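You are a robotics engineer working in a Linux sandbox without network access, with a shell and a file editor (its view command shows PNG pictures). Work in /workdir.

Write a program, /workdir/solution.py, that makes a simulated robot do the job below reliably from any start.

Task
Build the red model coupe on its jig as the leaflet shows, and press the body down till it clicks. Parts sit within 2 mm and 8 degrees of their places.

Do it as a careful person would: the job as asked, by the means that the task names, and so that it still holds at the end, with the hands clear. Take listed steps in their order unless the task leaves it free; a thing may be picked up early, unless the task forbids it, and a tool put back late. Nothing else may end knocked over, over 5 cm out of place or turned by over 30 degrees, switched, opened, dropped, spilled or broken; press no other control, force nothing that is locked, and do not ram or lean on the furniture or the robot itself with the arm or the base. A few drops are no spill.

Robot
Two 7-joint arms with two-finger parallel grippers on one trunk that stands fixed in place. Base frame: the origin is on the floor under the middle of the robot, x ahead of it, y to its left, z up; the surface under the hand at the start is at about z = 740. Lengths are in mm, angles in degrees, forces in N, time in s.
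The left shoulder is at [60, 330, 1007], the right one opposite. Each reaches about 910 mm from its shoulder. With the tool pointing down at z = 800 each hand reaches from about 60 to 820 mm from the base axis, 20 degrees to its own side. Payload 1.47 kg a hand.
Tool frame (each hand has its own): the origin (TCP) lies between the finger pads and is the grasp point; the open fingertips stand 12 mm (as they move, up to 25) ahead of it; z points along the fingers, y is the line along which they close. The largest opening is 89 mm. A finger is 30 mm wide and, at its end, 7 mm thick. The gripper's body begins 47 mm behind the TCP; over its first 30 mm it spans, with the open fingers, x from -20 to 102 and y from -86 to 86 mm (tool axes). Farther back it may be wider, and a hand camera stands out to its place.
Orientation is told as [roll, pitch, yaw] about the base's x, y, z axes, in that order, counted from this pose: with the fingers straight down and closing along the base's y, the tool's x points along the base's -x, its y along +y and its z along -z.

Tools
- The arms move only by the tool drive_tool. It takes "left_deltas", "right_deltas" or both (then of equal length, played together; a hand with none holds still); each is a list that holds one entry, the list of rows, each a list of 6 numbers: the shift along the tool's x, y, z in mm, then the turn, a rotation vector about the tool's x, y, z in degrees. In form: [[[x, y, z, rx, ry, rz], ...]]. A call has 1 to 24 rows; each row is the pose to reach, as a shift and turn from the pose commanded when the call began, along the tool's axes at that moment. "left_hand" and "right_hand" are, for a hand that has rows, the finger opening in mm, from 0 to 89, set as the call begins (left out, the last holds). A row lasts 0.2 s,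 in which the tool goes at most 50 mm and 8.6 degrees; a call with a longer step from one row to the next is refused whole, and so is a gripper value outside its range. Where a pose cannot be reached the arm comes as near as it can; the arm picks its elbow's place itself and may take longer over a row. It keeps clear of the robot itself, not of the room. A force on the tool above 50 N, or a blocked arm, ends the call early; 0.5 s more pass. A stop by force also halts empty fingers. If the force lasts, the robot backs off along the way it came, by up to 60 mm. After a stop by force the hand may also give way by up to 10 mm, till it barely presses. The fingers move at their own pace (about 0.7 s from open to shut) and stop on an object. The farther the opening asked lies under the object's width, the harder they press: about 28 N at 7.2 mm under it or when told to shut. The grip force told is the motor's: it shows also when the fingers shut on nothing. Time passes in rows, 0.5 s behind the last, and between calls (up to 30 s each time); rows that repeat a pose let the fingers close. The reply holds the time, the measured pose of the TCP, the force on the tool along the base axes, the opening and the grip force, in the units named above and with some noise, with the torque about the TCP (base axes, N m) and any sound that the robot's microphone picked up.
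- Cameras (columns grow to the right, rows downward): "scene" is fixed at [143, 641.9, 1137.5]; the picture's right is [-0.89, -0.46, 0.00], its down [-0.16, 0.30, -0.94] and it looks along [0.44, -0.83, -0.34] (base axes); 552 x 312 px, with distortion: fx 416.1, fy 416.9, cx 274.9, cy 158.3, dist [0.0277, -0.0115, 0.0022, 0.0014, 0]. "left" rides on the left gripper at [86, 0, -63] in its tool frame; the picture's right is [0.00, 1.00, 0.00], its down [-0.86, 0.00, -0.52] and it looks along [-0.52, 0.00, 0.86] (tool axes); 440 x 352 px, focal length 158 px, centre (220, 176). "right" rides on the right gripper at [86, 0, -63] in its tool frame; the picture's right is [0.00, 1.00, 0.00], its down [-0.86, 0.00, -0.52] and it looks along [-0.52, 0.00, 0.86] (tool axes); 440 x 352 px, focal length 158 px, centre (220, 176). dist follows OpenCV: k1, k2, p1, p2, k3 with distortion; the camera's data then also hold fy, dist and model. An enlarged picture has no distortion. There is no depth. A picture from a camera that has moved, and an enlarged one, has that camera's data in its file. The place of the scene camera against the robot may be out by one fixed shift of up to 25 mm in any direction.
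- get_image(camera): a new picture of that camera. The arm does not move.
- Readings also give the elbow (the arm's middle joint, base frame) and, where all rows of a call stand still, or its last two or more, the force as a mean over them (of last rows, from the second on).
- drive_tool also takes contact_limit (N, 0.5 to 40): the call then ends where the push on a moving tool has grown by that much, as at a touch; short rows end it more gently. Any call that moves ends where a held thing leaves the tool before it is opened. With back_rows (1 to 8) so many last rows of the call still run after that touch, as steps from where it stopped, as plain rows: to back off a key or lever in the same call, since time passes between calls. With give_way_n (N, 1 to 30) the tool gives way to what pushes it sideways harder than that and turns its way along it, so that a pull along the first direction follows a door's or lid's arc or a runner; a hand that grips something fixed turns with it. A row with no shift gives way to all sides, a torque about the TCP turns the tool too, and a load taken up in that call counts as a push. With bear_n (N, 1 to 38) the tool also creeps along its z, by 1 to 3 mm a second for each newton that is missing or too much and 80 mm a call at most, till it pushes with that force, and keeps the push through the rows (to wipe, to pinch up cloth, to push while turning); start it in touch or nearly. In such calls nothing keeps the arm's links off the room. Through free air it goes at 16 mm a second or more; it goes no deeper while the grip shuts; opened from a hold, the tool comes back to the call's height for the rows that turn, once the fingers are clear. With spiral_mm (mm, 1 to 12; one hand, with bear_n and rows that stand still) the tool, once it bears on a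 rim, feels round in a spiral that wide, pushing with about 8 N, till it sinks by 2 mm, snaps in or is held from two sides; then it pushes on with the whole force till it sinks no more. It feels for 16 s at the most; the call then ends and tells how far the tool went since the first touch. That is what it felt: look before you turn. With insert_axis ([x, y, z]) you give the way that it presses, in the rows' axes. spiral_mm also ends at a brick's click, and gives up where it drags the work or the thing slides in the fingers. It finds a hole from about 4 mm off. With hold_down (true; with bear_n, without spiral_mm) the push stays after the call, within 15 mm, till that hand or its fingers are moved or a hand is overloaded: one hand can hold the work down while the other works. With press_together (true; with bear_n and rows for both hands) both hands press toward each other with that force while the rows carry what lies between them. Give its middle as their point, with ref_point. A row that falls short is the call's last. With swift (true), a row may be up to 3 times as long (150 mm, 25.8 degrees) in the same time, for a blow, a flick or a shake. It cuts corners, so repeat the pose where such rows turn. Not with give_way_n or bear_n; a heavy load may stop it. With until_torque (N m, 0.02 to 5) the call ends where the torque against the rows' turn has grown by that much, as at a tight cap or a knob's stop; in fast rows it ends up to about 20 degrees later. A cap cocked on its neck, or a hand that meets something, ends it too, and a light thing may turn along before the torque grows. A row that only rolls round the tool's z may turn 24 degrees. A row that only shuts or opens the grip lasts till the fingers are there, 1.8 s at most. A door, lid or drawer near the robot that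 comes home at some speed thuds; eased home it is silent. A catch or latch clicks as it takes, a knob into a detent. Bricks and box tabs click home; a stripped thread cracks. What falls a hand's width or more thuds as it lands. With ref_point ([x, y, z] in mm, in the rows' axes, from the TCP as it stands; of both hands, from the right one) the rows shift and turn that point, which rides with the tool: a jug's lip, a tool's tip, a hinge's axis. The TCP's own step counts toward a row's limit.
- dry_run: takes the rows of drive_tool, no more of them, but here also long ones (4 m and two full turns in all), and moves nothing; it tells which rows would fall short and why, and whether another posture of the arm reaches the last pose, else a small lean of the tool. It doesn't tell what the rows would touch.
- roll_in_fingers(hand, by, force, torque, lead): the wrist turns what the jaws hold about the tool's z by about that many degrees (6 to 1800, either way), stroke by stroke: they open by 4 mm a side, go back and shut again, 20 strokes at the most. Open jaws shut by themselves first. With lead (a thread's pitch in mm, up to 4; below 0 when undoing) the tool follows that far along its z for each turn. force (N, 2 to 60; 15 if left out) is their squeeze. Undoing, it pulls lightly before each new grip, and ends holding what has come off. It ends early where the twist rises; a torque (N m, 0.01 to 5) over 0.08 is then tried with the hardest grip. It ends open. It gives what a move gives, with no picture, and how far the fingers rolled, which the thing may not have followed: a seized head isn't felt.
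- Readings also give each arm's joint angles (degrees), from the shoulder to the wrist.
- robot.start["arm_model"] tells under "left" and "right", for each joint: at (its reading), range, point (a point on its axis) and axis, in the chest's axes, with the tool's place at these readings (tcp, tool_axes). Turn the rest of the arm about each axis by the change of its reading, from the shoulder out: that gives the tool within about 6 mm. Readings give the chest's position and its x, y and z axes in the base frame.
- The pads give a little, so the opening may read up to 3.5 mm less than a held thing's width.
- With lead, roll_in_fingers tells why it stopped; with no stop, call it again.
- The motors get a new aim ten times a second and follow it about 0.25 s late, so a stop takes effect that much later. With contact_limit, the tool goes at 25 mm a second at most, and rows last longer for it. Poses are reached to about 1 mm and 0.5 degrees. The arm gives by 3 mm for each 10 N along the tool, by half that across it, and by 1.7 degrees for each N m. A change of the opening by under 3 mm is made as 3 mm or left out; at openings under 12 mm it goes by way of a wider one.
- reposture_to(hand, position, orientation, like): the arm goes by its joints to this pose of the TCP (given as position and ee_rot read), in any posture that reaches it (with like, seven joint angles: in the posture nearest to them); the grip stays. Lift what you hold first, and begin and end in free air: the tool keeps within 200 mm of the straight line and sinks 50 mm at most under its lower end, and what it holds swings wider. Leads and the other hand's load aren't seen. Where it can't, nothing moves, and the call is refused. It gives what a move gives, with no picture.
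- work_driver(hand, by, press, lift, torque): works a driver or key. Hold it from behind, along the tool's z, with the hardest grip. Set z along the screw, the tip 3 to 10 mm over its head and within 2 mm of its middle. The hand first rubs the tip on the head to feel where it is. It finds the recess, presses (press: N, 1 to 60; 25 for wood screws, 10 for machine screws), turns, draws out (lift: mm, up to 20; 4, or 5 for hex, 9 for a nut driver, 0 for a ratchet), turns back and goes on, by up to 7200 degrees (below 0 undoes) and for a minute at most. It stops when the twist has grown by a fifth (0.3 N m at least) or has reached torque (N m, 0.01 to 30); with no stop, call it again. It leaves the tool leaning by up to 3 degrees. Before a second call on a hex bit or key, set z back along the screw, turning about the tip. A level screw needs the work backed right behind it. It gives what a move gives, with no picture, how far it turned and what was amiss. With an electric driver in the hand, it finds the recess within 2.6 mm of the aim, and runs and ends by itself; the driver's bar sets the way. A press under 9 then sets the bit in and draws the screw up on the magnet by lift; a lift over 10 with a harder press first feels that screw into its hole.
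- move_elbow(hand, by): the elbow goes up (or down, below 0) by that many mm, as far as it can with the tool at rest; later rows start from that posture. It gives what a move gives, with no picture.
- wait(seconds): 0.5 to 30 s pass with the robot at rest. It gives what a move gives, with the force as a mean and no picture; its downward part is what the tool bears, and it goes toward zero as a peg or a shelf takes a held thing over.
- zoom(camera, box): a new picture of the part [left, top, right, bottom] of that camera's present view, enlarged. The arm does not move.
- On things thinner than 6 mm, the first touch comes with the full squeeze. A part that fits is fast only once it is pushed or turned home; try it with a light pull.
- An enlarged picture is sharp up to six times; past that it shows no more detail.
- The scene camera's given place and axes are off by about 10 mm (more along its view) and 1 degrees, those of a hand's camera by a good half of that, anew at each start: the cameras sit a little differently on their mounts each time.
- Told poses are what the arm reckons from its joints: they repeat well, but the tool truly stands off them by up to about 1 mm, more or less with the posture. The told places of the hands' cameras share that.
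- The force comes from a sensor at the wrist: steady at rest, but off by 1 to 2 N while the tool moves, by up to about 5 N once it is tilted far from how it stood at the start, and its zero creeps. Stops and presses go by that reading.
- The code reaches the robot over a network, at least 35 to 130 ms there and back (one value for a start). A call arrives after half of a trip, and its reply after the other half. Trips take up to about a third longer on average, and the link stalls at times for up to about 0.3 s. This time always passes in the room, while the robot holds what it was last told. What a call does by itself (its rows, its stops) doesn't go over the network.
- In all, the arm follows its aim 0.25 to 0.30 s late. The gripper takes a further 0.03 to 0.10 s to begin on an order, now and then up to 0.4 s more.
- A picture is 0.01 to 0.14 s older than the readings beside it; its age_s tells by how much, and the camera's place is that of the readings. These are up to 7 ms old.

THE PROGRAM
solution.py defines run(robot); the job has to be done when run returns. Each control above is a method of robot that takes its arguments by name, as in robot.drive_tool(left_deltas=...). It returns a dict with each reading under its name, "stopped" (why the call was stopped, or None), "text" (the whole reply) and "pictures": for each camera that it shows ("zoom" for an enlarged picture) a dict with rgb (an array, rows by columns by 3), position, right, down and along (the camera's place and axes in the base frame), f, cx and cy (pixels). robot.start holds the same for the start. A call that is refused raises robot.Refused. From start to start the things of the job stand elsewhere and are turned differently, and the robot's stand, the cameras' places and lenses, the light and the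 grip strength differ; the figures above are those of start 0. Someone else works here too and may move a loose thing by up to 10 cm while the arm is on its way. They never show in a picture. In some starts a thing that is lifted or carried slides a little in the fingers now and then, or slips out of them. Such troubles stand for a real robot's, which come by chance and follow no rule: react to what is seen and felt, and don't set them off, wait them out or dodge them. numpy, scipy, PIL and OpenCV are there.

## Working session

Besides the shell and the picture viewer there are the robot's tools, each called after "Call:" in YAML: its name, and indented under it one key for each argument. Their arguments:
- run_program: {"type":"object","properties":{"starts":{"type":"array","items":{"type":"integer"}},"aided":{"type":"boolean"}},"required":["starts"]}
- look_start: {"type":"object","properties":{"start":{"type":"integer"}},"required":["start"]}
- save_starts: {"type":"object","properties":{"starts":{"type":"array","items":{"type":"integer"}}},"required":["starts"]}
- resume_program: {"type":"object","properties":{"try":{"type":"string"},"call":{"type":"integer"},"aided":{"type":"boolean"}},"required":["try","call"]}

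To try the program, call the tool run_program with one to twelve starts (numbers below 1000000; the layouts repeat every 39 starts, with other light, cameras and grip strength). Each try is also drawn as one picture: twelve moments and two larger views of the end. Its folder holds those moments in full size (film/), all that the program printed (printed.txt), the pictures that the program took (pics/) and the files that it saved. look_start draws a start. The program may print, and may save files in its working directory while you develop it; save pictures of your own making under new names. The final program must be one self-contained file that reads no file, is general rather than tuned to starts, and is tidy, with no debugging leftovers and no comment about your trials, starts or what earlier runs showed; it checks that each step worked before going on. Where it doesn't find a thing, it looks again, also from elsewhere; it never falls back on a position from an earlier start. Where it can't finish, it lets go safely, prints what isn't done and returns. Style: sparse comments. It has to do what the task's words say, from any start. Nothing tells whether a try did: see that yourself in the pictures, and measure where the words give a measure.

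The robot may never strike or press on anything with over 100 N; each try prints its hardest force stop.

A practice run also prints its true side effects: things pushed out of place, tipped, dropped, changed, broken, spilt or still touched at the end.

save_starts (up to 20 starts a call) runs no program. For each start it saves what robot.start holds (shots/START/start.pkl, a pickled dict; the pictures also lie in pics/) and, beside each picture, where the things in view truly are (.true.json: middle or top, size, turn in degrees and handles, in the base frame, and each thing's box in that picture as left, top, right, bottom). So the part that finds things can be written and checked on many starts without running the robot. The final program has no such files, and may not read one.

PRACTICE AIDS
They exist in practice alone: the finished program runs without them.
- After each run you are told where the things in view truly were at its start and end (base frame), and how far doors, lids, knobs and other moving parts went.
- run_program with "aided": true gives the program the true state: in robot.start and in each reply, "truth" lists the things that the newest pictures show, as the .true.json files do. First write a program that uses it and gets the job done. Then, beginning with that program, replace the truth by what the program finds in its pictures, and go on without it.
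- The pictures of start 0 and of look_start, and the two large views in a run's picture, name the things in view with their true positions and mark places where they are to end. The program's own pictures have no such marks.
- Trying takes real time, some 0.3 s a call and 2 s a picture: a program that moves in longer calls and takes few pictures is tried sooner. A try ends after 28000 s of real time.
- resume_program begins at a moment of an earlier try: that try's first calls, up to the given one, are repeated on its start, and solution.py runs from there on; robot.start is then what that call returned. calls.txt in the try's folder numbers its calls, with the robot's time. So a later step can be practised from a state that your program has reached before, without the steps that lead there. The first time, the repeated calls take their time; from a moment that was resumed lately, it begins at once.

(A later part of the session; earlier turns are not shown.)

```bash
cd /workdir && wc -l src/*.py dev/*.py && cat src/a_geom.py src/b_shapes.py
```

```text
   177 src/a_geom.py
   186 src/b_shapes.py
   248 src/c_fit.py
   133 src/d_arm.py
    76 src/d_table.py
   119 src/e_cal.py
    85 src/f_kit.py
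   145 src/g_find.py
    86 src/h_plan.py
    13 dev/build.py
    40 dev/cal0.py
    55 dev/cal1.py
   221 dev/e.py
     8 dev/ed.py
    32 dev/m1.py
    26 dev/m2.py
    44 dev/m3.py
    14 dev/m4.py
    15 dev/m5.py
    25 dev/ortho.py
    36 dev/replay.py
    54 dev/shapefit.py
    11 dev/sheet.py
     5 dev/show.py
     8 dev/sv.py
    13 dev/t1.py
    14 dev/t2.py
    25 dev/t3.py
    33 dev/t4.py
    17 dev/t5.py
    16 dev/t6.py
    14 dev/t7.py
    15 dev/t8.py
    17 dev/t9.py
    12 dev/tr.py
    41 dev/x_base.py
    20 dev/x_rec.py
    22 dev/x_survey.py
  2121 total
"""Builds the model coupe: finds each part by fitting its shape to the hand cameras' pictures, then fits it."""
import itertools
from functools import cached_property

import cv2
import numpy as np
from scipy.optimize import least_squares
from scipy.spatial import ConvexHull
from scipy.spatial.transform import Rotation

# ---------------------------------------------------------------- geometry (mm, degrees, 4 x 4 poses)

DEBUG = False  #DEV
inv = np.linalg.inv
norm = np.linalg.norm
UP = np.array([0.0, 0.0, 1.0])


def shift(x=0.0, y=0.0, z=0.0):
    pose = np.eye(4)
    pose[:3, 3] = x, y, z
    return pose


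def twist(step):
    """The pose of a shift and a rotation vector."""
    pose = shift(*step[:3])
    pose[:3, :3] = cv2.Rodrigues(np.radians(np.asarray(step[3:6], float)))[0]
    return pose


def untwist(pose):
    return np.r_[pose[:3, 3], Rotation.from_matrix(pose[:3, :3]).as_rotvec(degrees=True)]


def turn(x=0.0, y=0.0, z=0.0):
    return twist([0, 0, 0, x, y, z])


def nudge(pose, step):
    """The pose shifted along, and turned on the spot about, the outer axes."""
    moved = turn(*step[3:6]) @ pose
    moved[:3, 3] = pose[:3, 3] + step[:3]
    return moved


def close(pose, other, distance, degrees):
    step = untwist(inv(pose) @ other)
    return norm(step[:3]) < distance and norm(step[3:]) < degrees


def apply(pose, points):
    return np.asarray(points, float) @ pose[:3, :3].T + pose[:3, 3]


def unit(v):
    return v / np.maximum(norm(v, axis=-1, keepdims=True), 1e-9)


def angle(a, b):
    return float(np.degrees(np.arccos(np.clip(unit(a) @ unit(b), -1, 1))))


def heading(v):
    return np.degrees(np.arctan2(v[..., 1], v[..., 0]))


def box(x0, x1, y0, y1, z0, z1):
    return np.array(list(itertools.product((x0, x1), (y0, y1), (z0, z1))), float)


def both_sides(points):
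    """The points with their mirror images across y = 0."""
    return np.vstack([points, np.multiply(points, [1, -1, 1])])


def lathe(axis, centre, profile, facets=24):
    """A round solid; the profile holds (place along the axis, radius) pairs."""
    a = np.arange(facets) * 2 * np.pi / facets
    points = np.vstack([np.c_[np.full(facets, h), r * np.cos(a), r * np.sin(a)] for h, r in profile])
    return np.roll(points, "xyz".index(axis), axis=1) + centre


# The ranges of log(red / green), log(green / blue) and log brightness against the mat's
PAINTS = dict(black=((-0.1, 0.1), (-0.1, 0.12), (-9, 0.1)), steel=((-0.2, 0.2), (-0.1, 0.2), (-0.6, 9)),
              bronze=((-0.2, 0.17), (0.0, 0.45), (-0.7, 9)), red=((0.4, 9), (-0.4, 0.2), (-9, 9)),
              tan=((0.25, 0.6), (0.3, 1.0), (-9, 9)), yellow=((-0.05, 0.22), (0.48, 9), (-0.5, 9)), any=((-9, 9),) * 3)
MAT_TRAITS, WOOD_TRAITS = (-0.33, 0.15, 0.0), (0.12, 0.22, 0.4)


class Shape:
    """Convex solids as (corners, paint), and outlines drawn on them as (corners, normal), sampled for fitting."""

    def __init__(self, solids, outlines=(), step=1.2):
        self.solids = [np.asarray(corners, float) for corners, _ in solids]
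        self.corners = np.vstack(self.solids + [corners for corners, _ in outlines])
        low, high = self.corners.min(0), self.corners.max(0)
        self.middle = (low + high) / 2
        self.radius = norm(self.corners - self.middle, axis=1).max()
        hulls = [ConvexHull(corners) for corners in self.solids]
        planes = [np.unique(hull.equations.round(5), axis=0) for hull in hulls]
        self.planes = np.vstack(planes).astype(np.float32)
        self.first_plane = np.cumsum([0] + [len(p) for p in planes[:-1]])
        paints = [paint for _, paint in solids]
        self._sample_edges(hulls, paints, outlines, step)
        self._sample_skin(hulls, paints, 1.5 * step)
        self.cloud = np.vstack([self.points[self.sharp], self.skin[::2], self.points[~self.sharp][::3]])

    def _sample_edges(self, hulls, paints, outlines, step):
        edges, base = [], 0
        for hull, paint in zip(hulls, paints):
            normals = hull.equations[:, :3]
            for i, k in itertools.product(range(len(normals)), range(3)):
                j = hull.neighbors[i, k]
                if paint and i < j and normals[i] @ normals[j] < 0.99999:
                    a, b = np.delete(hull.simplices[i], k) + base
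                    edges.append((a, b, normals[i], normals[j], normals[i] @ normals[j] < 0.6))
            base += len(hull.points)
        for corners, normal in outlines:
            n, normal = len(corners), unit(np.array(normal, float))
            edges += [(base + i, base + (i + 1) % n, normal, normal, True) for i in range(n if n > 2 else 1)]
            base += n
        a, b, left, right, sharp = (np.array(column) for column in zip(*edges))
        length = norm(self.corners[b] - self.corners[a], axis=1)
        counts = np.floor(length / step + 0.5).astype(int)
        edge = np.repeat(np.arange(len(counts)), counts)
        share = np.concatenate([(np.arange(n) + 0.5) / n for n in counts])[:, None]
        points = self.corners[a[edge]] * (1 - share) + self.corners[b[edge]] * share
        probes = (left + right, left - right / 2, right - left / 2)
        bare = np.all([self.distance(points + 0.12 * probe[edge]) > 0.02 for probe in probes], axis=0)
        drawn = a[edge] >= sum(map(len, self.solids))
        bare |= drawn
        edge = edge[bare]
        self.ends, self.share = (a[edge], b[edge]), share[bare]  #DEV
        self.points = points[bare]
        self.lifted = self.points + 1.5 * left[edge] * drawn[bare, None]
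        self.tangents = unit(self.corners[b[edge]] - self.corners[a[edge]])
        self.left, self.right, self.sharp = left[edge], right[edge], sharp[edge]

    def _sample_skin(self, hulls, paints, step):
        triangles = np.vstack([hull.points[hull.simplices] for hull in hulls])
        normals = np.vstack([hull.equations[:, :3] for hull in hulls])
        paint = np.concatenate([[list(PAINTS).index(p or "any")] * len(hull.simplices) for hull, p in zip(hulls, paints)])
        area = np.cumsum(norm(np.cross(triangles[:, 1] - triangles[:, 0], triangles[:, 2] - triangles[:, 0]), axis=1)) / 2
        face = np.searchsorted(area, np.arange(0, area[-1], step ** 2))
        rng = np.random.default_rng(0)
        face = rng.permutation(face)
        points = np.einsum("nk,nkd->nd", rng.dirichlet([1, 1, 1], len(face)), triangles[face])
        bare = self.distance(points + 0.05 * normals[face]) > 0.02
        self.skin, self.normals, self.paint = points[bare], normals[face][bare], paint[face][bare]

    def distance(self, points):
        """How far the points lie outside, at least; below zero inside."""
        heights = np.asarray(points, np.float32) @ self.planes[:, :3].T + self.planes[:, 3]
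        return np.maximum.reduceat(heights, self.first_plane, axis=1).min(1)

    def hides(self, points, eye, margin=-0.03):
        """Which of the points have this shape between them and the eye."""
        near = np.asarray(points, np.float32) @ self.planes[:, :3].T + self.planes[:, 3] - margin
        far = (self.planes[:, :3] @ eye + self.planes[:, 3] - margin).astype(np.float32)
        cut = near / np.where(near == far, 1e-9, near - far)
        enters = np.maximum.reduceat(np.where(near > 0, np.where(far > 0, 2, cut), 0), self.first_plane, axis=1)
        leaves = np.minimum.reduceat(np.where((near <= 0) & (far > 0), cut, 1), self.first_plane, axis=1)
        return (enters < leaves).any(1)

    def edges_seen(self, eye, most=400):
        sight = unit(eye - self.points)
        a, b = (sight * self.left).sum(1), (sight * self.right).sum(1)
        seen = np.flatnonzero(np.where(self.sharp, np.maximum(a, b) > 0.12, a * b < 0))
        if len(seen) > most:
            seen = seen[np.linspace(0, len(seen) - 1, most).astype(int)]
        return seen[~self.hides(self.lifted[seen], eye)]

    def skin_seen(self, eye, most=200):
        facing = (unit(eye - self.skin) * self.normals).sum(1)
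        seen = np.flatnonzero(facing > 0.15 + 0.8 * (np.arange(len(facing)) % 8) / 8)[:most]
        return seen[~self.hides(self.skin[seen], eye)]
from a_geom import *  #DEV

# ---------------------------------------------------------------- the kit's shapes (x forward, y left, z up)

SIDES = (1, -1)
TABLE_HEIGHT = 740.0
MAT_Z, TABLE_Z = -17.8, -27.8  # from the top of the floor pan
BOARD_BOUNDS = np.array([[-294.1, -99.9], [295.9, 180.1]])
LEAFLET_HALF_WIDTH, LEAFLET_SLOPE = 212.0, 0.544


def beyond_board(points):
    """How far points, in the jig's frame, lie outside the board along its x and y."""
    return np.maximum(BOARD_BOUNDS[0] - points[..., :2], points[..., :2] - BOARD_BOUNDS[1])


def peg(x, y, z, height=5.7, radius=1.5):
    return lathe("z", (x, y, z), [(-0.3, radius), (0.61 * height, radius), (height, 0.3 * radius)], 12)


def across(section, y0, y1):
    """A section in x and z, drawn out along y."""
    return [(x, y, z) for x, z in section for y in (y0, y1)]


def loop(half):
    return np.vstack([half, np.multiply(half, [1, -1, 1])[::-1]])


def pan_shape():
    solids = [both_sides([(x, y, z) for x, y in ((-90, 27), (84.8, 27), (92.4, 20)) for z in (-1.6, 0)]),
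              box(-32, 38, -34.75, 34.75, -1.9, 0), box(-32, 38, -39.4, 39.4, -3.15, -1.9),
              box(-33.2, -31.3, -12, 12, -0.5, 3.2), box(37.3, 39.2, -12, 12, -0.5, 3.2), peg(75, 0, 0, 8.6, 2.1)]
    solids += [peg(x, y, 0, 7, 1.7) for x, y in ((-82, 10), (-82, -4), (-66, 7), (-40, 0))]
    jaw = np.array([(1.75, -0.5), (1.75, 6.3), (3.95, 8.9), (4.9, 8.9), (4.9, -0.5)])
    for side in SIDES:
        for x in (-51, 56):
            solids += [across(jaw * [way, 1] + [x, 0], 23.1 * side, 26.9 * side) for way in SIDES]
            solids.append(box(x - 2, x + 2, 23.1 * side, 26.9 * side, -0.5, 2.65))
        for x in (-19, 21):
            solids.append([(x + dx, y * side, z) for dx in (-6, 6) for y, z in ((32.9, -0.5), (32.9, 5), (34.7, 1.6), (34.7, -0.5))])
    return Shape([(solid, "black") for solid in solids] + [(box(-87, 87, -22, 22, MAT_Z, -1), None)])


def axle_shape():
    tyre = np.array([(28.5, 11.75), (29.9, 13), (37.1, 13), (38.5, 11.75)])
    solids = [(lathe("y", (0, 0, 0), tyre * [side, 1], 32), "black") for side in SIDES]
    solids.append((lathe("y", (0, 0, 0), [(-30, 1.5), (30, 1.5)], 12), "steel"))
    return Shape(solids, [(lathe("y", (0, 0, 0), [(38.5 * side, 8.85)]), (0, side, 0)) for side in SIDES])


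def engine_shape():
    solids = [(box(-17.9, 17.9, -17.9, 17.9, 7.85, 14.5), "steel"), (box(6.2, 18.3, -12, 12, 0, 8), "steel"),
              (box(-18.3, -1.2, -12, 12, 0, 8), "steel"), (lathe("x", (0, 0, 10.9), [(17, 3.2), (19.6, 3.2)], 16), "black")]
    for side in SIDES:
        solids.append((box(-14.6, 14.6, 17 * side, 20.35 * side, 9.3, 13.8), "red"))
        solids += [(peg(x, 10 * side, 14.5), "steel") for x in (-8.65, 9.35)]
    return Shape(solids, step=1.0)


def plenum_shape():
    ribs = [(box(-12.05, 12.05, y - 0.44, y + 0.44, 8, 9.1), "red") for y in (-2.4, 0, 2.4)]
    return Shape([(box(-15.05, 15.05, -5.55, 5.55, 0, 9), "steel")] + ribs, step=0.8)


def silencer_shape():
    pipes = [(lathe("x", (0, y, 4.9), [(-5, 1.55), (-7.4, 1.55)], 12), "steel") for y in (-17.6, -8.05, 8.05, 17.6)]
    return Shape([(box(-5.55, 5.55, -21.05, 21.05, 0, 12), "bronze")] + pipes, step=0.8)


def spare_shape():
    tyre = lathe("z", (0, 0, 0), [(0, 10.1), (1, 11), (7.2, 11), (8, 10.2)], 32)
    return Shape([(tyre, "black"), (lathe("z", (0, 0, 0), [(7, 7.05), (8.1, 7.05)]), "yellow")], step=0.8)


def tub_shape():
    wall = [(-33.95, 0), (-33.95, 19.85), (33.95, 9.85), (33.95, 0)]
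    solids = [box(-33.95, 33.95, -32.25, 32.25, 0, 1.6), box(-33.95, -32.2, -32.25, 32.25, 0, 19.8),
              box(18.15, 33.95, -32.25, 32.25, 0, 9.75), box(-30, 19, -3.2, 3.2, 0.5, 6.25), peg(26.5, 13, 9.75), peg(26.5, -22, 9.75)]
    solids += [across(wall, 30.6 * side, 32.25 * side) for side in SIDES]
    return Shape([(solid, "red") for solid in solids])


def seat_shape():
    head = across([(-15.4, 21.6), (-12.6, 22), (-17.7, 29.4), (-15, 30)], -6.35, 6.35) + across([(-18.1, 31.1), (-15.4, 31.7)], -4.6, 4.6)
    back = across([(-10.75, 3.2), (-4.5, 3.2), (-15.5, 19.7), (-10.7, 20.4)], -9.05, 9.05) + across([(-15.9, 21.3), (-12.5, 22.1)], -7, 7)
    solids = [box(-11.7, 11.7, -9.65, 9.65, 0, 3.4), box(-9, 11.2, -8.65, 8.65, 3, 5.75), back, head]
    return Shape([(solid, "tan") for solid in solids], step=0.8)


def dashboard_shape():
    cowl = across([(-6.3, 8.7), (1.5, 8.7)], 7.7, 23.6) + across([(-6.6, 12.25), (-1, 12.25)], 8.75, 22.8)
    wheel = apply(shift(-9, 15, 6.8) @ turn(y=17), lathe("x", (0, 0, 0), [(-0.3, 6.45), (0.3, 6.45)]))
    return Shape([(box(-6.05, 6.05, -29, 29, 0, 8.9), "red"), (cowl, "red"), (wheel, "any")], step=1.0)


def wing_shape():
    solids = [across([(-7.9, 10.7), (-7.9, 9.2), (7.3, 8.25), (7.3, 7.45), (0, 9.8)], -33.2, 33.2)]
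    for side in SIDES:
        solids += [box(-8.8, 7.8, 33.1 * side, 34.08 * side, 4.1, 12.7), box(-5.73, 5.73, 11.65 * side, 20.3 * side, 0, 8.2)]
    return Shape([(solid, "black") for solid in solids], step=1.0)


def body_shape():
    # x; half width at the sill; half width and height at the waist and at the shoulder; height of the deck
    stations = [(-92.4, 32.2, 35.3, 15, 32.2, 26.1, 27.8), (-79.1, 34.9, 40.2, 16.8, 37.3, 29.3, 30),
                (-44, 39.5, 41.2, 16.5, 38.4, 30.1, 33), (-19.9, 38.5, 40.2, 15, 37.1, 29, 29),
                (10.9, 37.5, 38.8, 12, 35, 26, 27), (36.5, 37.8, 39.3, 16, 33.1, 27.3, 27.3),
                (57.9, 37.8, 39.6, 22.3, 33, 24, 24), (83.7, 31.2, 33.1, 9.7, 31.8, 17, 17), (94.5, 18.8, 21.5, 7, 21.5, 9.7, 11.1)]
    ribs = [both_sides([(x, sill, 0), (x, waist, low), (x, shoulder, high), (x, 8, deck)])
            for x, sill, waist, low, shoulder, high, deck in stations]
    solids = [np.vstack(pair) for pair in zip(ribs, ribs[1:])]
    solids.append(both_sides([(-40, 29.1, 29.9), (-17.4, 25.3, 39.2), (12.6, 23.8, 39.1), (35, 27.5, 28.1), (-20, 35, 27),
                              (15, 34, 25), (-40, 30, 25), (37, 29, 22), (-15, 8, 40.6), (11, 8, 40.6)]))
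    outlines = [(loop([(-35, 22.95, 34.25), (-19.25, 22.5, 40.35)]), (-0.35, 0, 1)),
                (loop([(15.3, 22.95, 38.7), (35, 27.85, 28.05)]), (0.55, 0, 1)),
                (loop([(38.75, 19.75, 27.4), (61.1, 16.65, 23.4), (79.2, 11.2, 17.05)]), (0.2, 0, 1))]
    window = np.array([(-18.9, 36.6, 28.5), (-18.9, 26.6, 39.15), (10.95, 25.9, 38.55), (14.75, 26.8, 37.5), (14.85, 34.95, 25.75)])
    for side in SIDES:
        solids += [box(-85.85, -74.3, 11.65 * side, 20.35 * side, 27, 31), peg(-78, 16 * side, 31, 6)]
        outlines.append((window * [1, side, 1], (0, side, 0.8)))
    return Shape([(solid, "red") for solid in solids], outlines, step=2.0)


def board_shape():
    (x0, y0), (x1, y1) = BOARD_BOUNDS
    rails = [(box(x - 2, x + 2, -72, 8, MAT_Z - 1, MAT_Z + 3.3), "any") for x in (-245.6, -222.5, -170.6, -147.5)]
    return Shape([(box(x0, x1, y0, y1, TABLE_Z, MAT_Z), "any")] + rails, step=2.5)


PAN, BOARD = pan_shape(), board_shape()
MAT = Shape([(box(*(BOARD_BOUNDS + [[2.5], [-2.5]]).T.ravel(), MAT_Z - 0.1, MAT_Z), "any")], step=6.0)
LEAFLET = Shape([(across([(0, 0), (270 * LEAFLET_SLOPE, 270), (160, 0)], -LEAFLET_HALF_WIDTH, LEAFLET_HALF_WIDTH), "any")], step=3.0)
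LEAFLET_FOOT = Shape([(across([(0, 0.5), (2.5, 5), (3, 0)], -210.5, 210.5), "steel")]
                     + [(across([(0, 0.5), (33, 60), (33, 59)], 204.5 * side, 210.5 * side), "steel") for side in SIDES], step=2.0)

# ---------------------------------------------------------------- the gripper's shape (tool axes)

CAMERA = shift(86, 0, -63) @ turn(y=-31.08) @ turn(z=90)
WIDEST = 89.0


def plate(half, round_off, y0, y1, z0, z1):
    corner = [(half - round_off * (1 - np.cos(a)), z1 - round_off * (1 - np.sin(a))) for a in np.radians([0, 30, 60, 90])]
    return across([(x * side, z) for x, z in corner + [(half, z0)] for side in SIDES], y0, y1)


FINGER = Shape([(plate(16.2, 3, 1.9, 6.8, -28, -0.3), "black"), (plate(14.9, 2.4, 0, 2, -28, -0.9), "black"),
                (plate(7.7, 5, 6.6, 14, -28, -7.4), "black"), (box(-16.3, 16.3, -0.05, 6.9, -39, -27), None),
                (box(-7.8, 7.8, 6, 14.1, -39, -27), None), (box(-16, 16, 3, 19, -60, -38), None),
                (box(-16, 16, -15, 50, -120, -58), None)], step=1.0)
PALM = np.array([(-21, 24, 0, 86, -95, -46), (-42, 42, 0, 55, -280, -80), (-62, -30, 0, 25, -135, -85),
                 (20, 90, 0, 8, -135, -75), (70, 112, 0, 17, -100, -50)], float)


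def tip_reach(opening):
    """How far the fingertips stand ahead of the TCP; the fingers swing on links."""
    return np.sqrt(55.0 ** 2 - (opening / 2 - 9.0) ** 2) - 30.05


def finger_poses(tool, opening):
    return [tool @ turn(z=way) @ shift(0, opening / 2, tip_reach(opening)) for way in (0, 180)]


def hand_boxes(narrow, wide):
    """The room that the hand takes between two openings, as ranges of x, |y| and z; the fingers come first."""
    tip, inner, outer = max(tip_reach(narrow), tip_reach(wide)), narrow / 2, wide / 2
    return np.vstack([[(-16.2, 16.2, inner, outer + 6.8, -50, tip - 2), (-14.3, 14.3, inner, outer + 6.8, -50, tip),
                       (-7.7, 7.7, inner, outer + 14, -50, tip - 7.4), (-16, 16, inner, outer + 28, -50, tip - 38)], PALM])


def hand_corners(narrow, wide):
    return both_sides(np.vstack([box(*ranges) for ranges in hand_boxes(narrow, wide)]))


def room_around(tools, boxes, cloud):
    """For each pose of the tool, the distance from the boxes to the nearest point of the cloud."""
    room = np.full(len(tools), 99.0)
    for first in range(0, len(tools) * (len(cloud) > 0), 32):
        some = tools[first:first + 32]
        x, y, z = (np.float32(some[:, :3, i] @ cloud.T - (some[:, :3, i] * some[:, :3, 3]).sum(1)[:, None]) for i in range(3))
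        y = abs(y)
        for x0, x1, y0, y1, z0, z1 in boxes.tolist():
            squares = (x - x.clip(x0, x1)) ** 2 + (y - y.clip(y0, y1)) ** 2 + (z - z.clip(z0, z1)) ** 2
            room[first:first + 32] = np.minimum(room[first:first + 32], np.sqrt(squares.min(1)))
    return room
```

```bash
cd /workdir && cat src/c_fit.py src/d_arm.py
```

```text
from b_shapes import *  #DEV

# ---------------------------------------------------------------- fitting shapes to pictures


def sample(image, pixels):
    pixels = np.asarray(pixels, np.float32)
    flat = pixels.reshape(len(pixels), -1, 2)
    values = cv2.remap(image, flat, None, cv2.INTER_LINEAR, borderMode=cv2.BORDER_REPLICATE)
    return values.reshape(pixels.shape[:-1] + image.shape[2:])


def disc(width):
    return cv2.getStructuringElement(cv2.MORPH_ELLIPSE, (width, width))


def greenish(tone):
    return (tone[..., 1] > tone[..., 0] + 0.1) & (tone[..., 1] > tone[..., 2] - 0.05)


class View:
    """A picture, its camera's pose, and the (shape, pose) pairs known to stand in the way."""

    def __init__(self, picture, mount):
        self.rgb = np.ascontiguousarray(picture["rgb"], np.uint8)
        self.focal = picture["f"]
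        self.centre = np.array([picture["cx"], picture["cy"]]) - 0.5
        self.size = np.array(self.rgb.shape[1::-1])
        self.told = shift(*picture["position"])
        self.told[:3, :3] = Rotation.from_matrix(np.c_[picture["right"], picture["down"], picture["along"]]).as_matrix()
        self.pose = self.told @ mount
        self.tone = np.log(cv2.GaussianBlur(self.rgb.astype(np.float32), (0, 0), 0.8) + 20)
        self.blockers = []
        self.source = None  # the view that this one was redrawn from
        self.paints = None
        self.credit = np.ones((1, 1), np.float32)  # low where edges are the background's own

    @cached_property
    def plain(self):
        """The tones with the bright lines wiped off the green mat."""
        depth = apply(inv(self.pose), self.on_level(self.size / 2, TABLE_HEIGHT))[2]
        opened = cv2.morphologyEx(self.tone, cv2.MORPH_OPEN, disc(2 * int(1.2 * self.focal / max(depth, 100) + 1.8) + 1))
        return np.where(greenish(opened)[..., None], opened, self.tone)

    @property
    def eye(self):
        return self.pose[:3, 3]

    def pixels(self, camera_points):
        return self.centre + self.focal * camera_points[..., :2] / np.maximum(camera_points[..., 2:], 1)

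    def project(self, points):
        return self.pixels(apply(inv(self.pose), points))

    def rays(self, pixels):
        flat = (np.asarray(pixels, float) - self.centre) / self.focal
        return flat @ self.pose[:3, :2].T + self.pose[:3, 2]

    def on_level(self, pixels, z):
        rays = self.rays(pixels)
        return self.eye + rays * (z - self.eye[2]) / np.minimum(rays[..., 2:], -1e-3)

    def silhouette(self, solids, pose, grow=0):
        mask = np.zeros(self.rgb.shape[:2], np.uint8)
        for corners in solids:
            pixels = np.clip(self.project(apply(pose, corners)), -1e4, 1e4)
            cv2.fillConvexPoly(mask, cv2.convexHull(pixels.round().astype(np.int32)), 1)
        return cv2.dilate(mask, disc(2 * grow + 1)) > 0

    def shows(self, points, border=4):
        pixels = self.project(points)
        seen = ((pixels > border) & (pixels < self.size - 1 - border)).all(1)
        if self.source:
            seen &= self.source.shows(points, 1)
        for shape, pose in self.blockers:
            if seen.any():
                local = inv(pose)
                ends, eye = apply(local, points[seen]), apply(local, self.eye)
                if norm(np.cross(unit(ends - eye), shape.middle - eye), axis=1).min() < shape.radius:
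                    seen[seen] = ~shape.hides(ends, eye)
        return seen


class Edges:
    """The edges that a shape shows from a pose, each paired with the likeliest edge of the picture near it."""

    def __init__(self, shape, view, pose, reach, most=400):
        index = shape.edges_seen(apply(inv(pose), view.eye), most)
        self.expected = len(index)
        self.index = index[view.shows(apply(pose, shape.points[index]))]
        self.points = shape.points[self.index]
        self.view = view
        in_camera = inv(view.pose) @ pose
        pixels = view.pixels(apply(in_camera, self.points))
        along = view.pixels(apply(in_camera, self.points + shape.tangents[self.index])) - pixels
        self.scale = view.focal / max(apply(in_camera, shape.middle)[2], 40)
        self.length = np.minimum(norm(along, axis=1) / self.scale, 1)
        along = unit(along)
        self.across = along[:, ::-1] * [1, -1]
        self.length *= self._loneliness(pixels.astype(np.float32))
        self.offset, self.strength = self._search(view.plain if reach > 1 else view.tone, pixels, along, max(int(reach * self.scale), 2) + 1)
        self.found = pixels + self.across * self.offset[:, None]

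    def _loneliness(self, pixels):
        """Edges too close together to be told apart count for less."""
        x, y = (column[:, None] - column for column in pixels.T)
        near = x * x + y * y < 10
        in_line = abs(x * self.across[:, :1] + y * self.across[:, 1:]) < 0.7
        return ((near & in_line).sum(1) / near.sum(1)) ** 1.5

    def _search(self, tone, pixels, along, steps):
        if not len(pixels):
            return np.zeros(0), np.zeros(0)
        offsets = np.arange(-steps - 1, steps + 2)
        line = pixels[:, None] + self.across[:, None] * offsets[:, None]
        strip = sample(tone, line[:, :, None] + along[:, None, None] * np.array([-2.0, 0, 2.0])[:, None])
        mean = strip.mean(2)
        rise = norm(mean[:, 2:] - mean[:, :-2], axis=2) / 2
        sideways = norm(strip[:, 1:-1, 2] - strip[:, 1:-1, 0], axis=2) / 4
        clean = np.maximum(rise - 1.5 * sideways - 0.006, 0)[:, 1:-1]
        before, here, after = rise[:, :-2], rise[:, 1:-1], rise[:, 2:]
        strength = clean / (clean + 0.04) * ((here >= before) & (here > after)) * sample(self.view.credit, line[:, 2:-2])
        best = (strength * np.exp(-(offsets[2:-2] / steps) ** 2)).argmax(1)
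        at = np.arange(len(best)), best
        fine = (after[at] - before[at]) / np.maximum(2 * (2 * here[at] - before[at] - after[at]), 1e-6)
        return offsets[2:-2][best] + np.clip(fine, -0.5, 0.5), strength[at]

    def misses(self, pose):
        return ((self.view.project(apply(pose, self.points)) - self.found) * self.across).sum(1)

    def weights(self, misses, spread):
        return self.length * self.strength / (1 + (misses / spread) ** 2) ** 2


def adjust(layout, slack, reaches, start=None, most=400):
    """Finds the numbers for which layout(numbers), a list of (shape, view, pose), best covers the pictures' edges.

    slack is how far each number is thought to lie from zero; reaches are the search widths of the rounds."""
    slack = np.asarray(slack, float)
    numbers = np.zeros(len(slack)) if start is None else np.array(start, float)
    for reach in reaches:
        items = layout(numbers)
        varied = [layout(numbers + step) for step in 0.01 * np.eye(len(slack))]
        terms = []
        for i, (shape, view, pose) in enumerate(items):
            edges = Edges(shape, view, pose, reach, most)
            misses = edges.misses(pose)
            slopes = np.array([edges.misses(other[i][2]) - misses for other in varied]).T / 0.01
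            terms.append((edges, misses, slopes))
        change = np.zeros(len(slack))
        for share in (0.9, 0.6, 0.4, 0.3):
            matrix, vector = np.diag(slack ** -2.0), -numbers / slack ** 2
            for edges, misses, slopes in terms:
                spread = max(share * reach * edges.scale, 1.0)
                weighted = slopes.T * edges.weights(misses + slopes @ change, spread) / (1 + 0.3 * spread ** 2)
                matrix, vector = matrix + weighted @ slopes, vector - weighted @ misses
            change = np.linalg.solve(matrix, vector)
        numbers = numbers + change
    return numbers


def refine(shape, views, pose, reaches=(3, 2, 1.2, 0.7, 0.5), slack=(5, 5, 5, 10, 10, 10), most=400, axes=np.eye(4)):
    """The pose nearby that fits best; the slack is along and about the given axes, set in the shape's middle."""
    pivot = axes.copy()
    pivot[:3, 3] = apply(pose, shape.middle)
    rest = inv(pivot) @ pose

    def layout(step):
        moved = pivot @ twist(step) @ rest
        return [(shape, view, moved) for view in views]
    return pivot @ twist(adjust(layout, slack, reaches, most=most)) @ rest


def edge_support(shape, views, pose):
    """From 0 to 1: how much of the shape's visible outline lies on edges of the pictures."""
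    got = due = 0.0
    for view in views:
        edges = Edges(shape, view, pose, 0.6)
        got += edges.weights(edges.offset, max(0.6 * edges.scale, 2.0)).sum()
        due += max(edges.length.sum(), 0.15 * edges.expected)
    return got / max(due, 1)


class Evidence:
    """Blurred maps of a picture's edges by direction, laid level around a point: for trying many poses fast."""

    DIRECTIONS = 12

    def __init__(self, view, point, radius, grain):
        self.view, self.grain = view, grain
        self.width = int(2.6 * radius / grain) + 8
        self.corner = point - np.array([1, 1, 0]) * grain * self.width / 2
        line = np.arange(self.width) * grain
        pixels = view.project(self.corner + np.dstack(np.meshgrid(line, line, 0)))
        blur = 0.4 * grain * view.focal / max(apply(inv(view.pose), point)[2], 40)
        tone = sample(view.plain if blur < 0.6 else cv2.GaussianBlur(view.plain, (0, 0), blur), pixels)
        dx, dy = cv2.Sobel(tone, -1, 1, 0) / 8, cv2.Sobel(tone, -1, 0, 1) / 8
        xx, yy, xy = (dx * dx).sum(2), (dy * dy).sum(2), (dx * dy).sum(2)
        rise = np.maximum(np.sqrt(xx + yy) - 0.012, 0)
        strength, direction = rise / (rise + 0.05) * sample(view.credit, pixels), np.arctan2(2 * xy, xx - yy)
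        layers = [cv2.dilate(strength * np.exp(4 * np.cos(direction - 2 * np.pi * k / self.DIRECTIONS) - 4), np.ones((3, 3)))
                  for k in range(self.DIRECTIONS)]
        self.edges = np.array([cv2.GaussianBlur(layer, (0, 0), 1.0) for layer in layers])
        self.edges[:, ((pixels < 0) | (pixels > view.size - 1)).any(2)] = 0.15
        self.paints = None if view.paints is None else np.array([sample(layer, pixels) for layer in view.paints])

    def cells(self, points):
        eye = self.view.eye
        level = eye + (points - eye) * (eye[2] - self.corner[2]) / np.maximum(eye[2] - points[..., 2:], 1)
        return (level - self.corner)[..., :2] / self.grain

    def _sums(self, maps, layer, points, moves):
        seen = self.view.shows(points, -np.inf)
        cells = self.cells(points[seen]).round().astype(int)
        flat = (layer[seen] * self.width + cells[:, 1]) * self.width + cells[:, 0]
        return maps.take(flat[:, None] + moves, mode="clip").sum(0), max(seen.sum(), 0.3 * len(seen))

    def tally(self, shape, pose, shifts):
        """For each shift of the pose, the evidence found; and the most there could be."""
        middle = apply(pose, shape.middle)
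        moves = (self.cells(middle + shifts) - self.cells(middle)).round().astype(int) @ [1, self.width]
        index = shape.edges_seen(apply(inv(pose), self.view.eye), 130)
        points = apply(pose, shape.points[index])
        along = self.cells(points + shape.tangents[index] @ pose[:3, :3].T) - self.cells(points)
        layer = (np.arctan2(along[:, 0], -along[:, 1]) * self.DIRECTIONS / np.pi).round().astype(int) % self.DIRECTIONS
        got, due = self._sums(self.edges, layer, points, moves)
        if self.paints is None:
            return got, due
        index = shape.skin_seen(apply(inv(pose), self.view.eye), 70)
        painted, skin = self._sums(self.paints, shape.paint[index], apply(pose, shape.skin[index]), moves)
        return got * (0.3 + 0.7 * painted / max(skin, 1)), due


def lattice(half, step, heights=(0.0,)):
    line = np.arange(-(half // step), half // step + 1) * step
    return np.array(list(itertools.product(line, line, heights)))


def search(shape, views, poses, shifts, grain=0.7, keep=4):
    """The few best of all the poses at all the shifts, best first."""
    middles = np.array([apply(pose, shape.middle) for pose in poses])
    radius = shape.radius + norm(shifts, axis=1).max() + norm(middles - middles.mean(0), axis=1).max()
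    maps = [Evidence(view, middles.mean(0), radius, grain) for view in views]
    found = []
    for pose in poses:
        got, due = (sum(column) for column in zip(*(evidence.tally(shape, pose, shifts) for evidence in maps)))
        found.append((got.max() / max(due, 1), shift(*shifts[got.argmax()]) @ pose))
    return [pose for _, pose in sorted(found, key=lambda pair: -pair[0])[:keep]]
from b_shapes import *  #DEV
from c_fit import *  #DEV

# ---------------------------------------------------------------- the arms

DOWN = turn(y=180)


def tool_pose(position, yaw=0.0, pitch=0.0):
    return shift(*position) @ turn(z=yaw) @ turn(y=-pitch) @ DOWN


def lean_of(tools):
    return np.degrees(np.arccos(np.clip(-tools[..., 2, 2], -1, 1)))


def yaw_of(tools):
    """The yaw that is left once the tool's lean is undone."""
    return heading(-tools[..., :2, 0] - tools[..., :2, 2] * tools[..., 2:3, 0] / (1.000001 - tools[..., 2:3, 2]))


class Arm:
    def __init__(self, robot, side):
        self.robot, self.side = robot, side
        self.sign = 1 if side == "left" else -1
        self.shoulder = np.add(robot.start["chest position"], robot.start["arm_model"][side]["point"][0])
        self.mount = np.eye(4)  # the camera's true pose in its told one
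        self.offset = np.zeros(3)  # brings this arm's readings into the frame that both arms share
        self.camera_bias = np.zeros(3)
        self.load = np.zeros((0, 3))  # the corners of what it holds
        self.lens = View(robot.start["pictures"][side], self.mount)
        self.read(robot.start)
        self.camera_bias = (self.lens.told @ inv(CAMERA) - self.pose)[:3, 3]

    def read(self, reply):
        self.reply = reply = {**getattr(self, "reply", {}), **reply}
        self.opening = reply[f"{self.side}_opening"]
        self.force = np.array(reply[f"{self.side}_contact_force"], float)
        return reply

    @property
    def pose(self):
        pose = shift(*(self.reply[f"{self.side}_position"] + self.camera_bias + self.offset))
        pose[:3, :3] = Rotation.from_euler("xyz", self.reply[f"{self.side}_ee_rot"], degrees=True).as_matrix()
        return pose @ DOWN

    def stretch(self, tools):
        """The distance from shoulder to wrist."""
        axis = tools[..., :3, 2]
        to_wrist = tools[..., :3, 3] - 247 * axis - self.shoulder
        axial = (to_wrist * axis).sum(-1)
        return np.hypot(axial, norm(np.cross(to_wrist, axis), axis=-1) - 76)

    def bearing(self, tools):
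        return heading(tools[..., :3, 3] - 150 * tools[..., :3, 2] - self.shoulder)

    def wrist_turn(self, tools):
        """From 0 to 360; the last joint's stops lie at both ends."""
        return (yaw_of(tools) - self.bearing(tools)) % 360

    def strain(self, tools):
        """Zero for an easy pose, infinite for one out of reach."""
        stretch, wound = self.stretch(tools), abs(self.wrist_turn(tools) - 180)
        inward = -(unit(tools[..., :2, 3] - self.shoulder[:2]) * tools[..., :2, 2]).sum(-1)
        nearness = np.maximum([(stretch - 600) / 36, (310 - stretch) / 50, (wound - 140) / 26, (inward - 0.2) / 0.5], 0)
        return np.where(nearness.max(0) < 1, (nearness ** 2).sum(0), np.inf)

    def rows(self, poses):
        here = inv(self.pose)
        return {f"{self.side}_deltas": [[untwist(here @ pose).tolist() for pose in poses]]}

    def drive(self, poses, opening=None, **options):
        if opening is not None:
            options[f"{self.side}_hand"] = float(np.clip(opening, 0, WIDEST))
        return self.read(self.robot.drive_tool(**self.rows(poses), **options))

    def leg(self, start, goal, stride=35.0):
        """Even steps from one pose to another, turning the way that keeps the wrist off its stops."""
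        lean0, lean1 = (unit(np.cross(-UP, tool[:3, 2])) * lean_of(tool) for tool in (start, goal))
        yaw = yaw_of(start)
        swing = (yaw_of(goal) - yaw + 180) % 360 - 180
        wound = self.wrist_turn(start) + swing + self.bearing(start) - self.bearing(goal)
        swing -= 360 * (int(wound > 365) - int(wound < -5))
        count = int(max(norm((goal - start)[:3, 3]) / stride, np.hypot(swing, norm(lean1 - lean0)) / 6.5)) + 1
        return [shift(*(start + (goal - start) * t)[:3, 3]) @ turn(*(lean0 + (lean1 - lean0) * t)) @ turn(z=yaw + swing * t) @ DOWN
                for t in np.arange(1, count + 1) / count]

    def move(self, *goals, opening=None, stride=40.0, **options):
        """Goes through the poses and comes to rest; tells whether it got there."""
        path = [self.pose]
        for goal in goals:
            step = untwist(inv(path[-1]) @ goal)
            count = int(max(norm(step[:3]) / stride, norm(step[3:]) / 7.5)) + 1
            path += [path[-1] @ twist(step * t) for t in np.arange(1, count + 1) / count]
        path = path[1:] + path[-1:]
        for first in range(0, len(path), 24):
            if not close(self.pose, path[first], 49, 8.5) or self.drive(path[first:first + 24], opening, **options)["stopped"]:
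                return False
        return close(self.pose, goals[-1], 4, 3)

    def grip(self, opening):
        return self.drive([self.pose] * 3, opening)

    def zoom(self, pixel, half_height):
        half = np.clip(half_height, self.lens.size[1] / 12, self.lens.size[1] / 2) * self.lens.size / self.lens.size[1]
        pixel = np.clip(pixel, half, self.lens.size - half)
        for _ in range(5):  # the arm may still be creeping
            before = self.pose
            reply = self.read(self.robot.zoom(camera=self.side, box=np.r_[pixel - half, pixel + half].round().astype(int).tolist()))
            if close(before, self.pose, 0.28, 0.18):
                break
        view = View(reply["pictures"]["zoom"], self.mount)
        view.told, view.pose = shift(*self.offset) @ view.told, shift(*self.offset) @ view.pose
        view.tool, view.opening = view.told @ inv(CAMERA), self.opening
        view.blockers = [(FINGER, pose) for pose in finger_poses(view.tool, self.opening)]
        view.call = getattr(self.robot, "n", 0)  #DEV
        return view

    def look(self, points, border=4.0):
        """An enlarged picture that holds the points."""
        in_camera = apply(inv(self.pose @ CAMERA @ self.mount), points)
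        pixels = self.lens.pixels(in_camera)
        low, high = pixels.min(0), pixels.max(0)
        half = ((high - low) / 2 / self.lens.size).max() * self.lens.size[1]
        return self.zoom((low + high) / 2, half + border * self.lens.focal / max(in_camera[:, 2].mean(), 50))

    def look_wide(self):
        return self.zoom(self.lens.size / 2, self.lens.size[1] / 2)

    def viewpoint(self, point, yaw, slant, distance, pitch=0.0):
        """The tool's pose that puts the camera so far from the point and so slanted from straight above it."""
        eye = apply(shift(*point) @ turn(z=yaw) @ turn(y=-slant), [0, 0, distance])
        return tool_pose(eye, yaw, pitch) @ shift(*-CAMERA[:3, 3])
```

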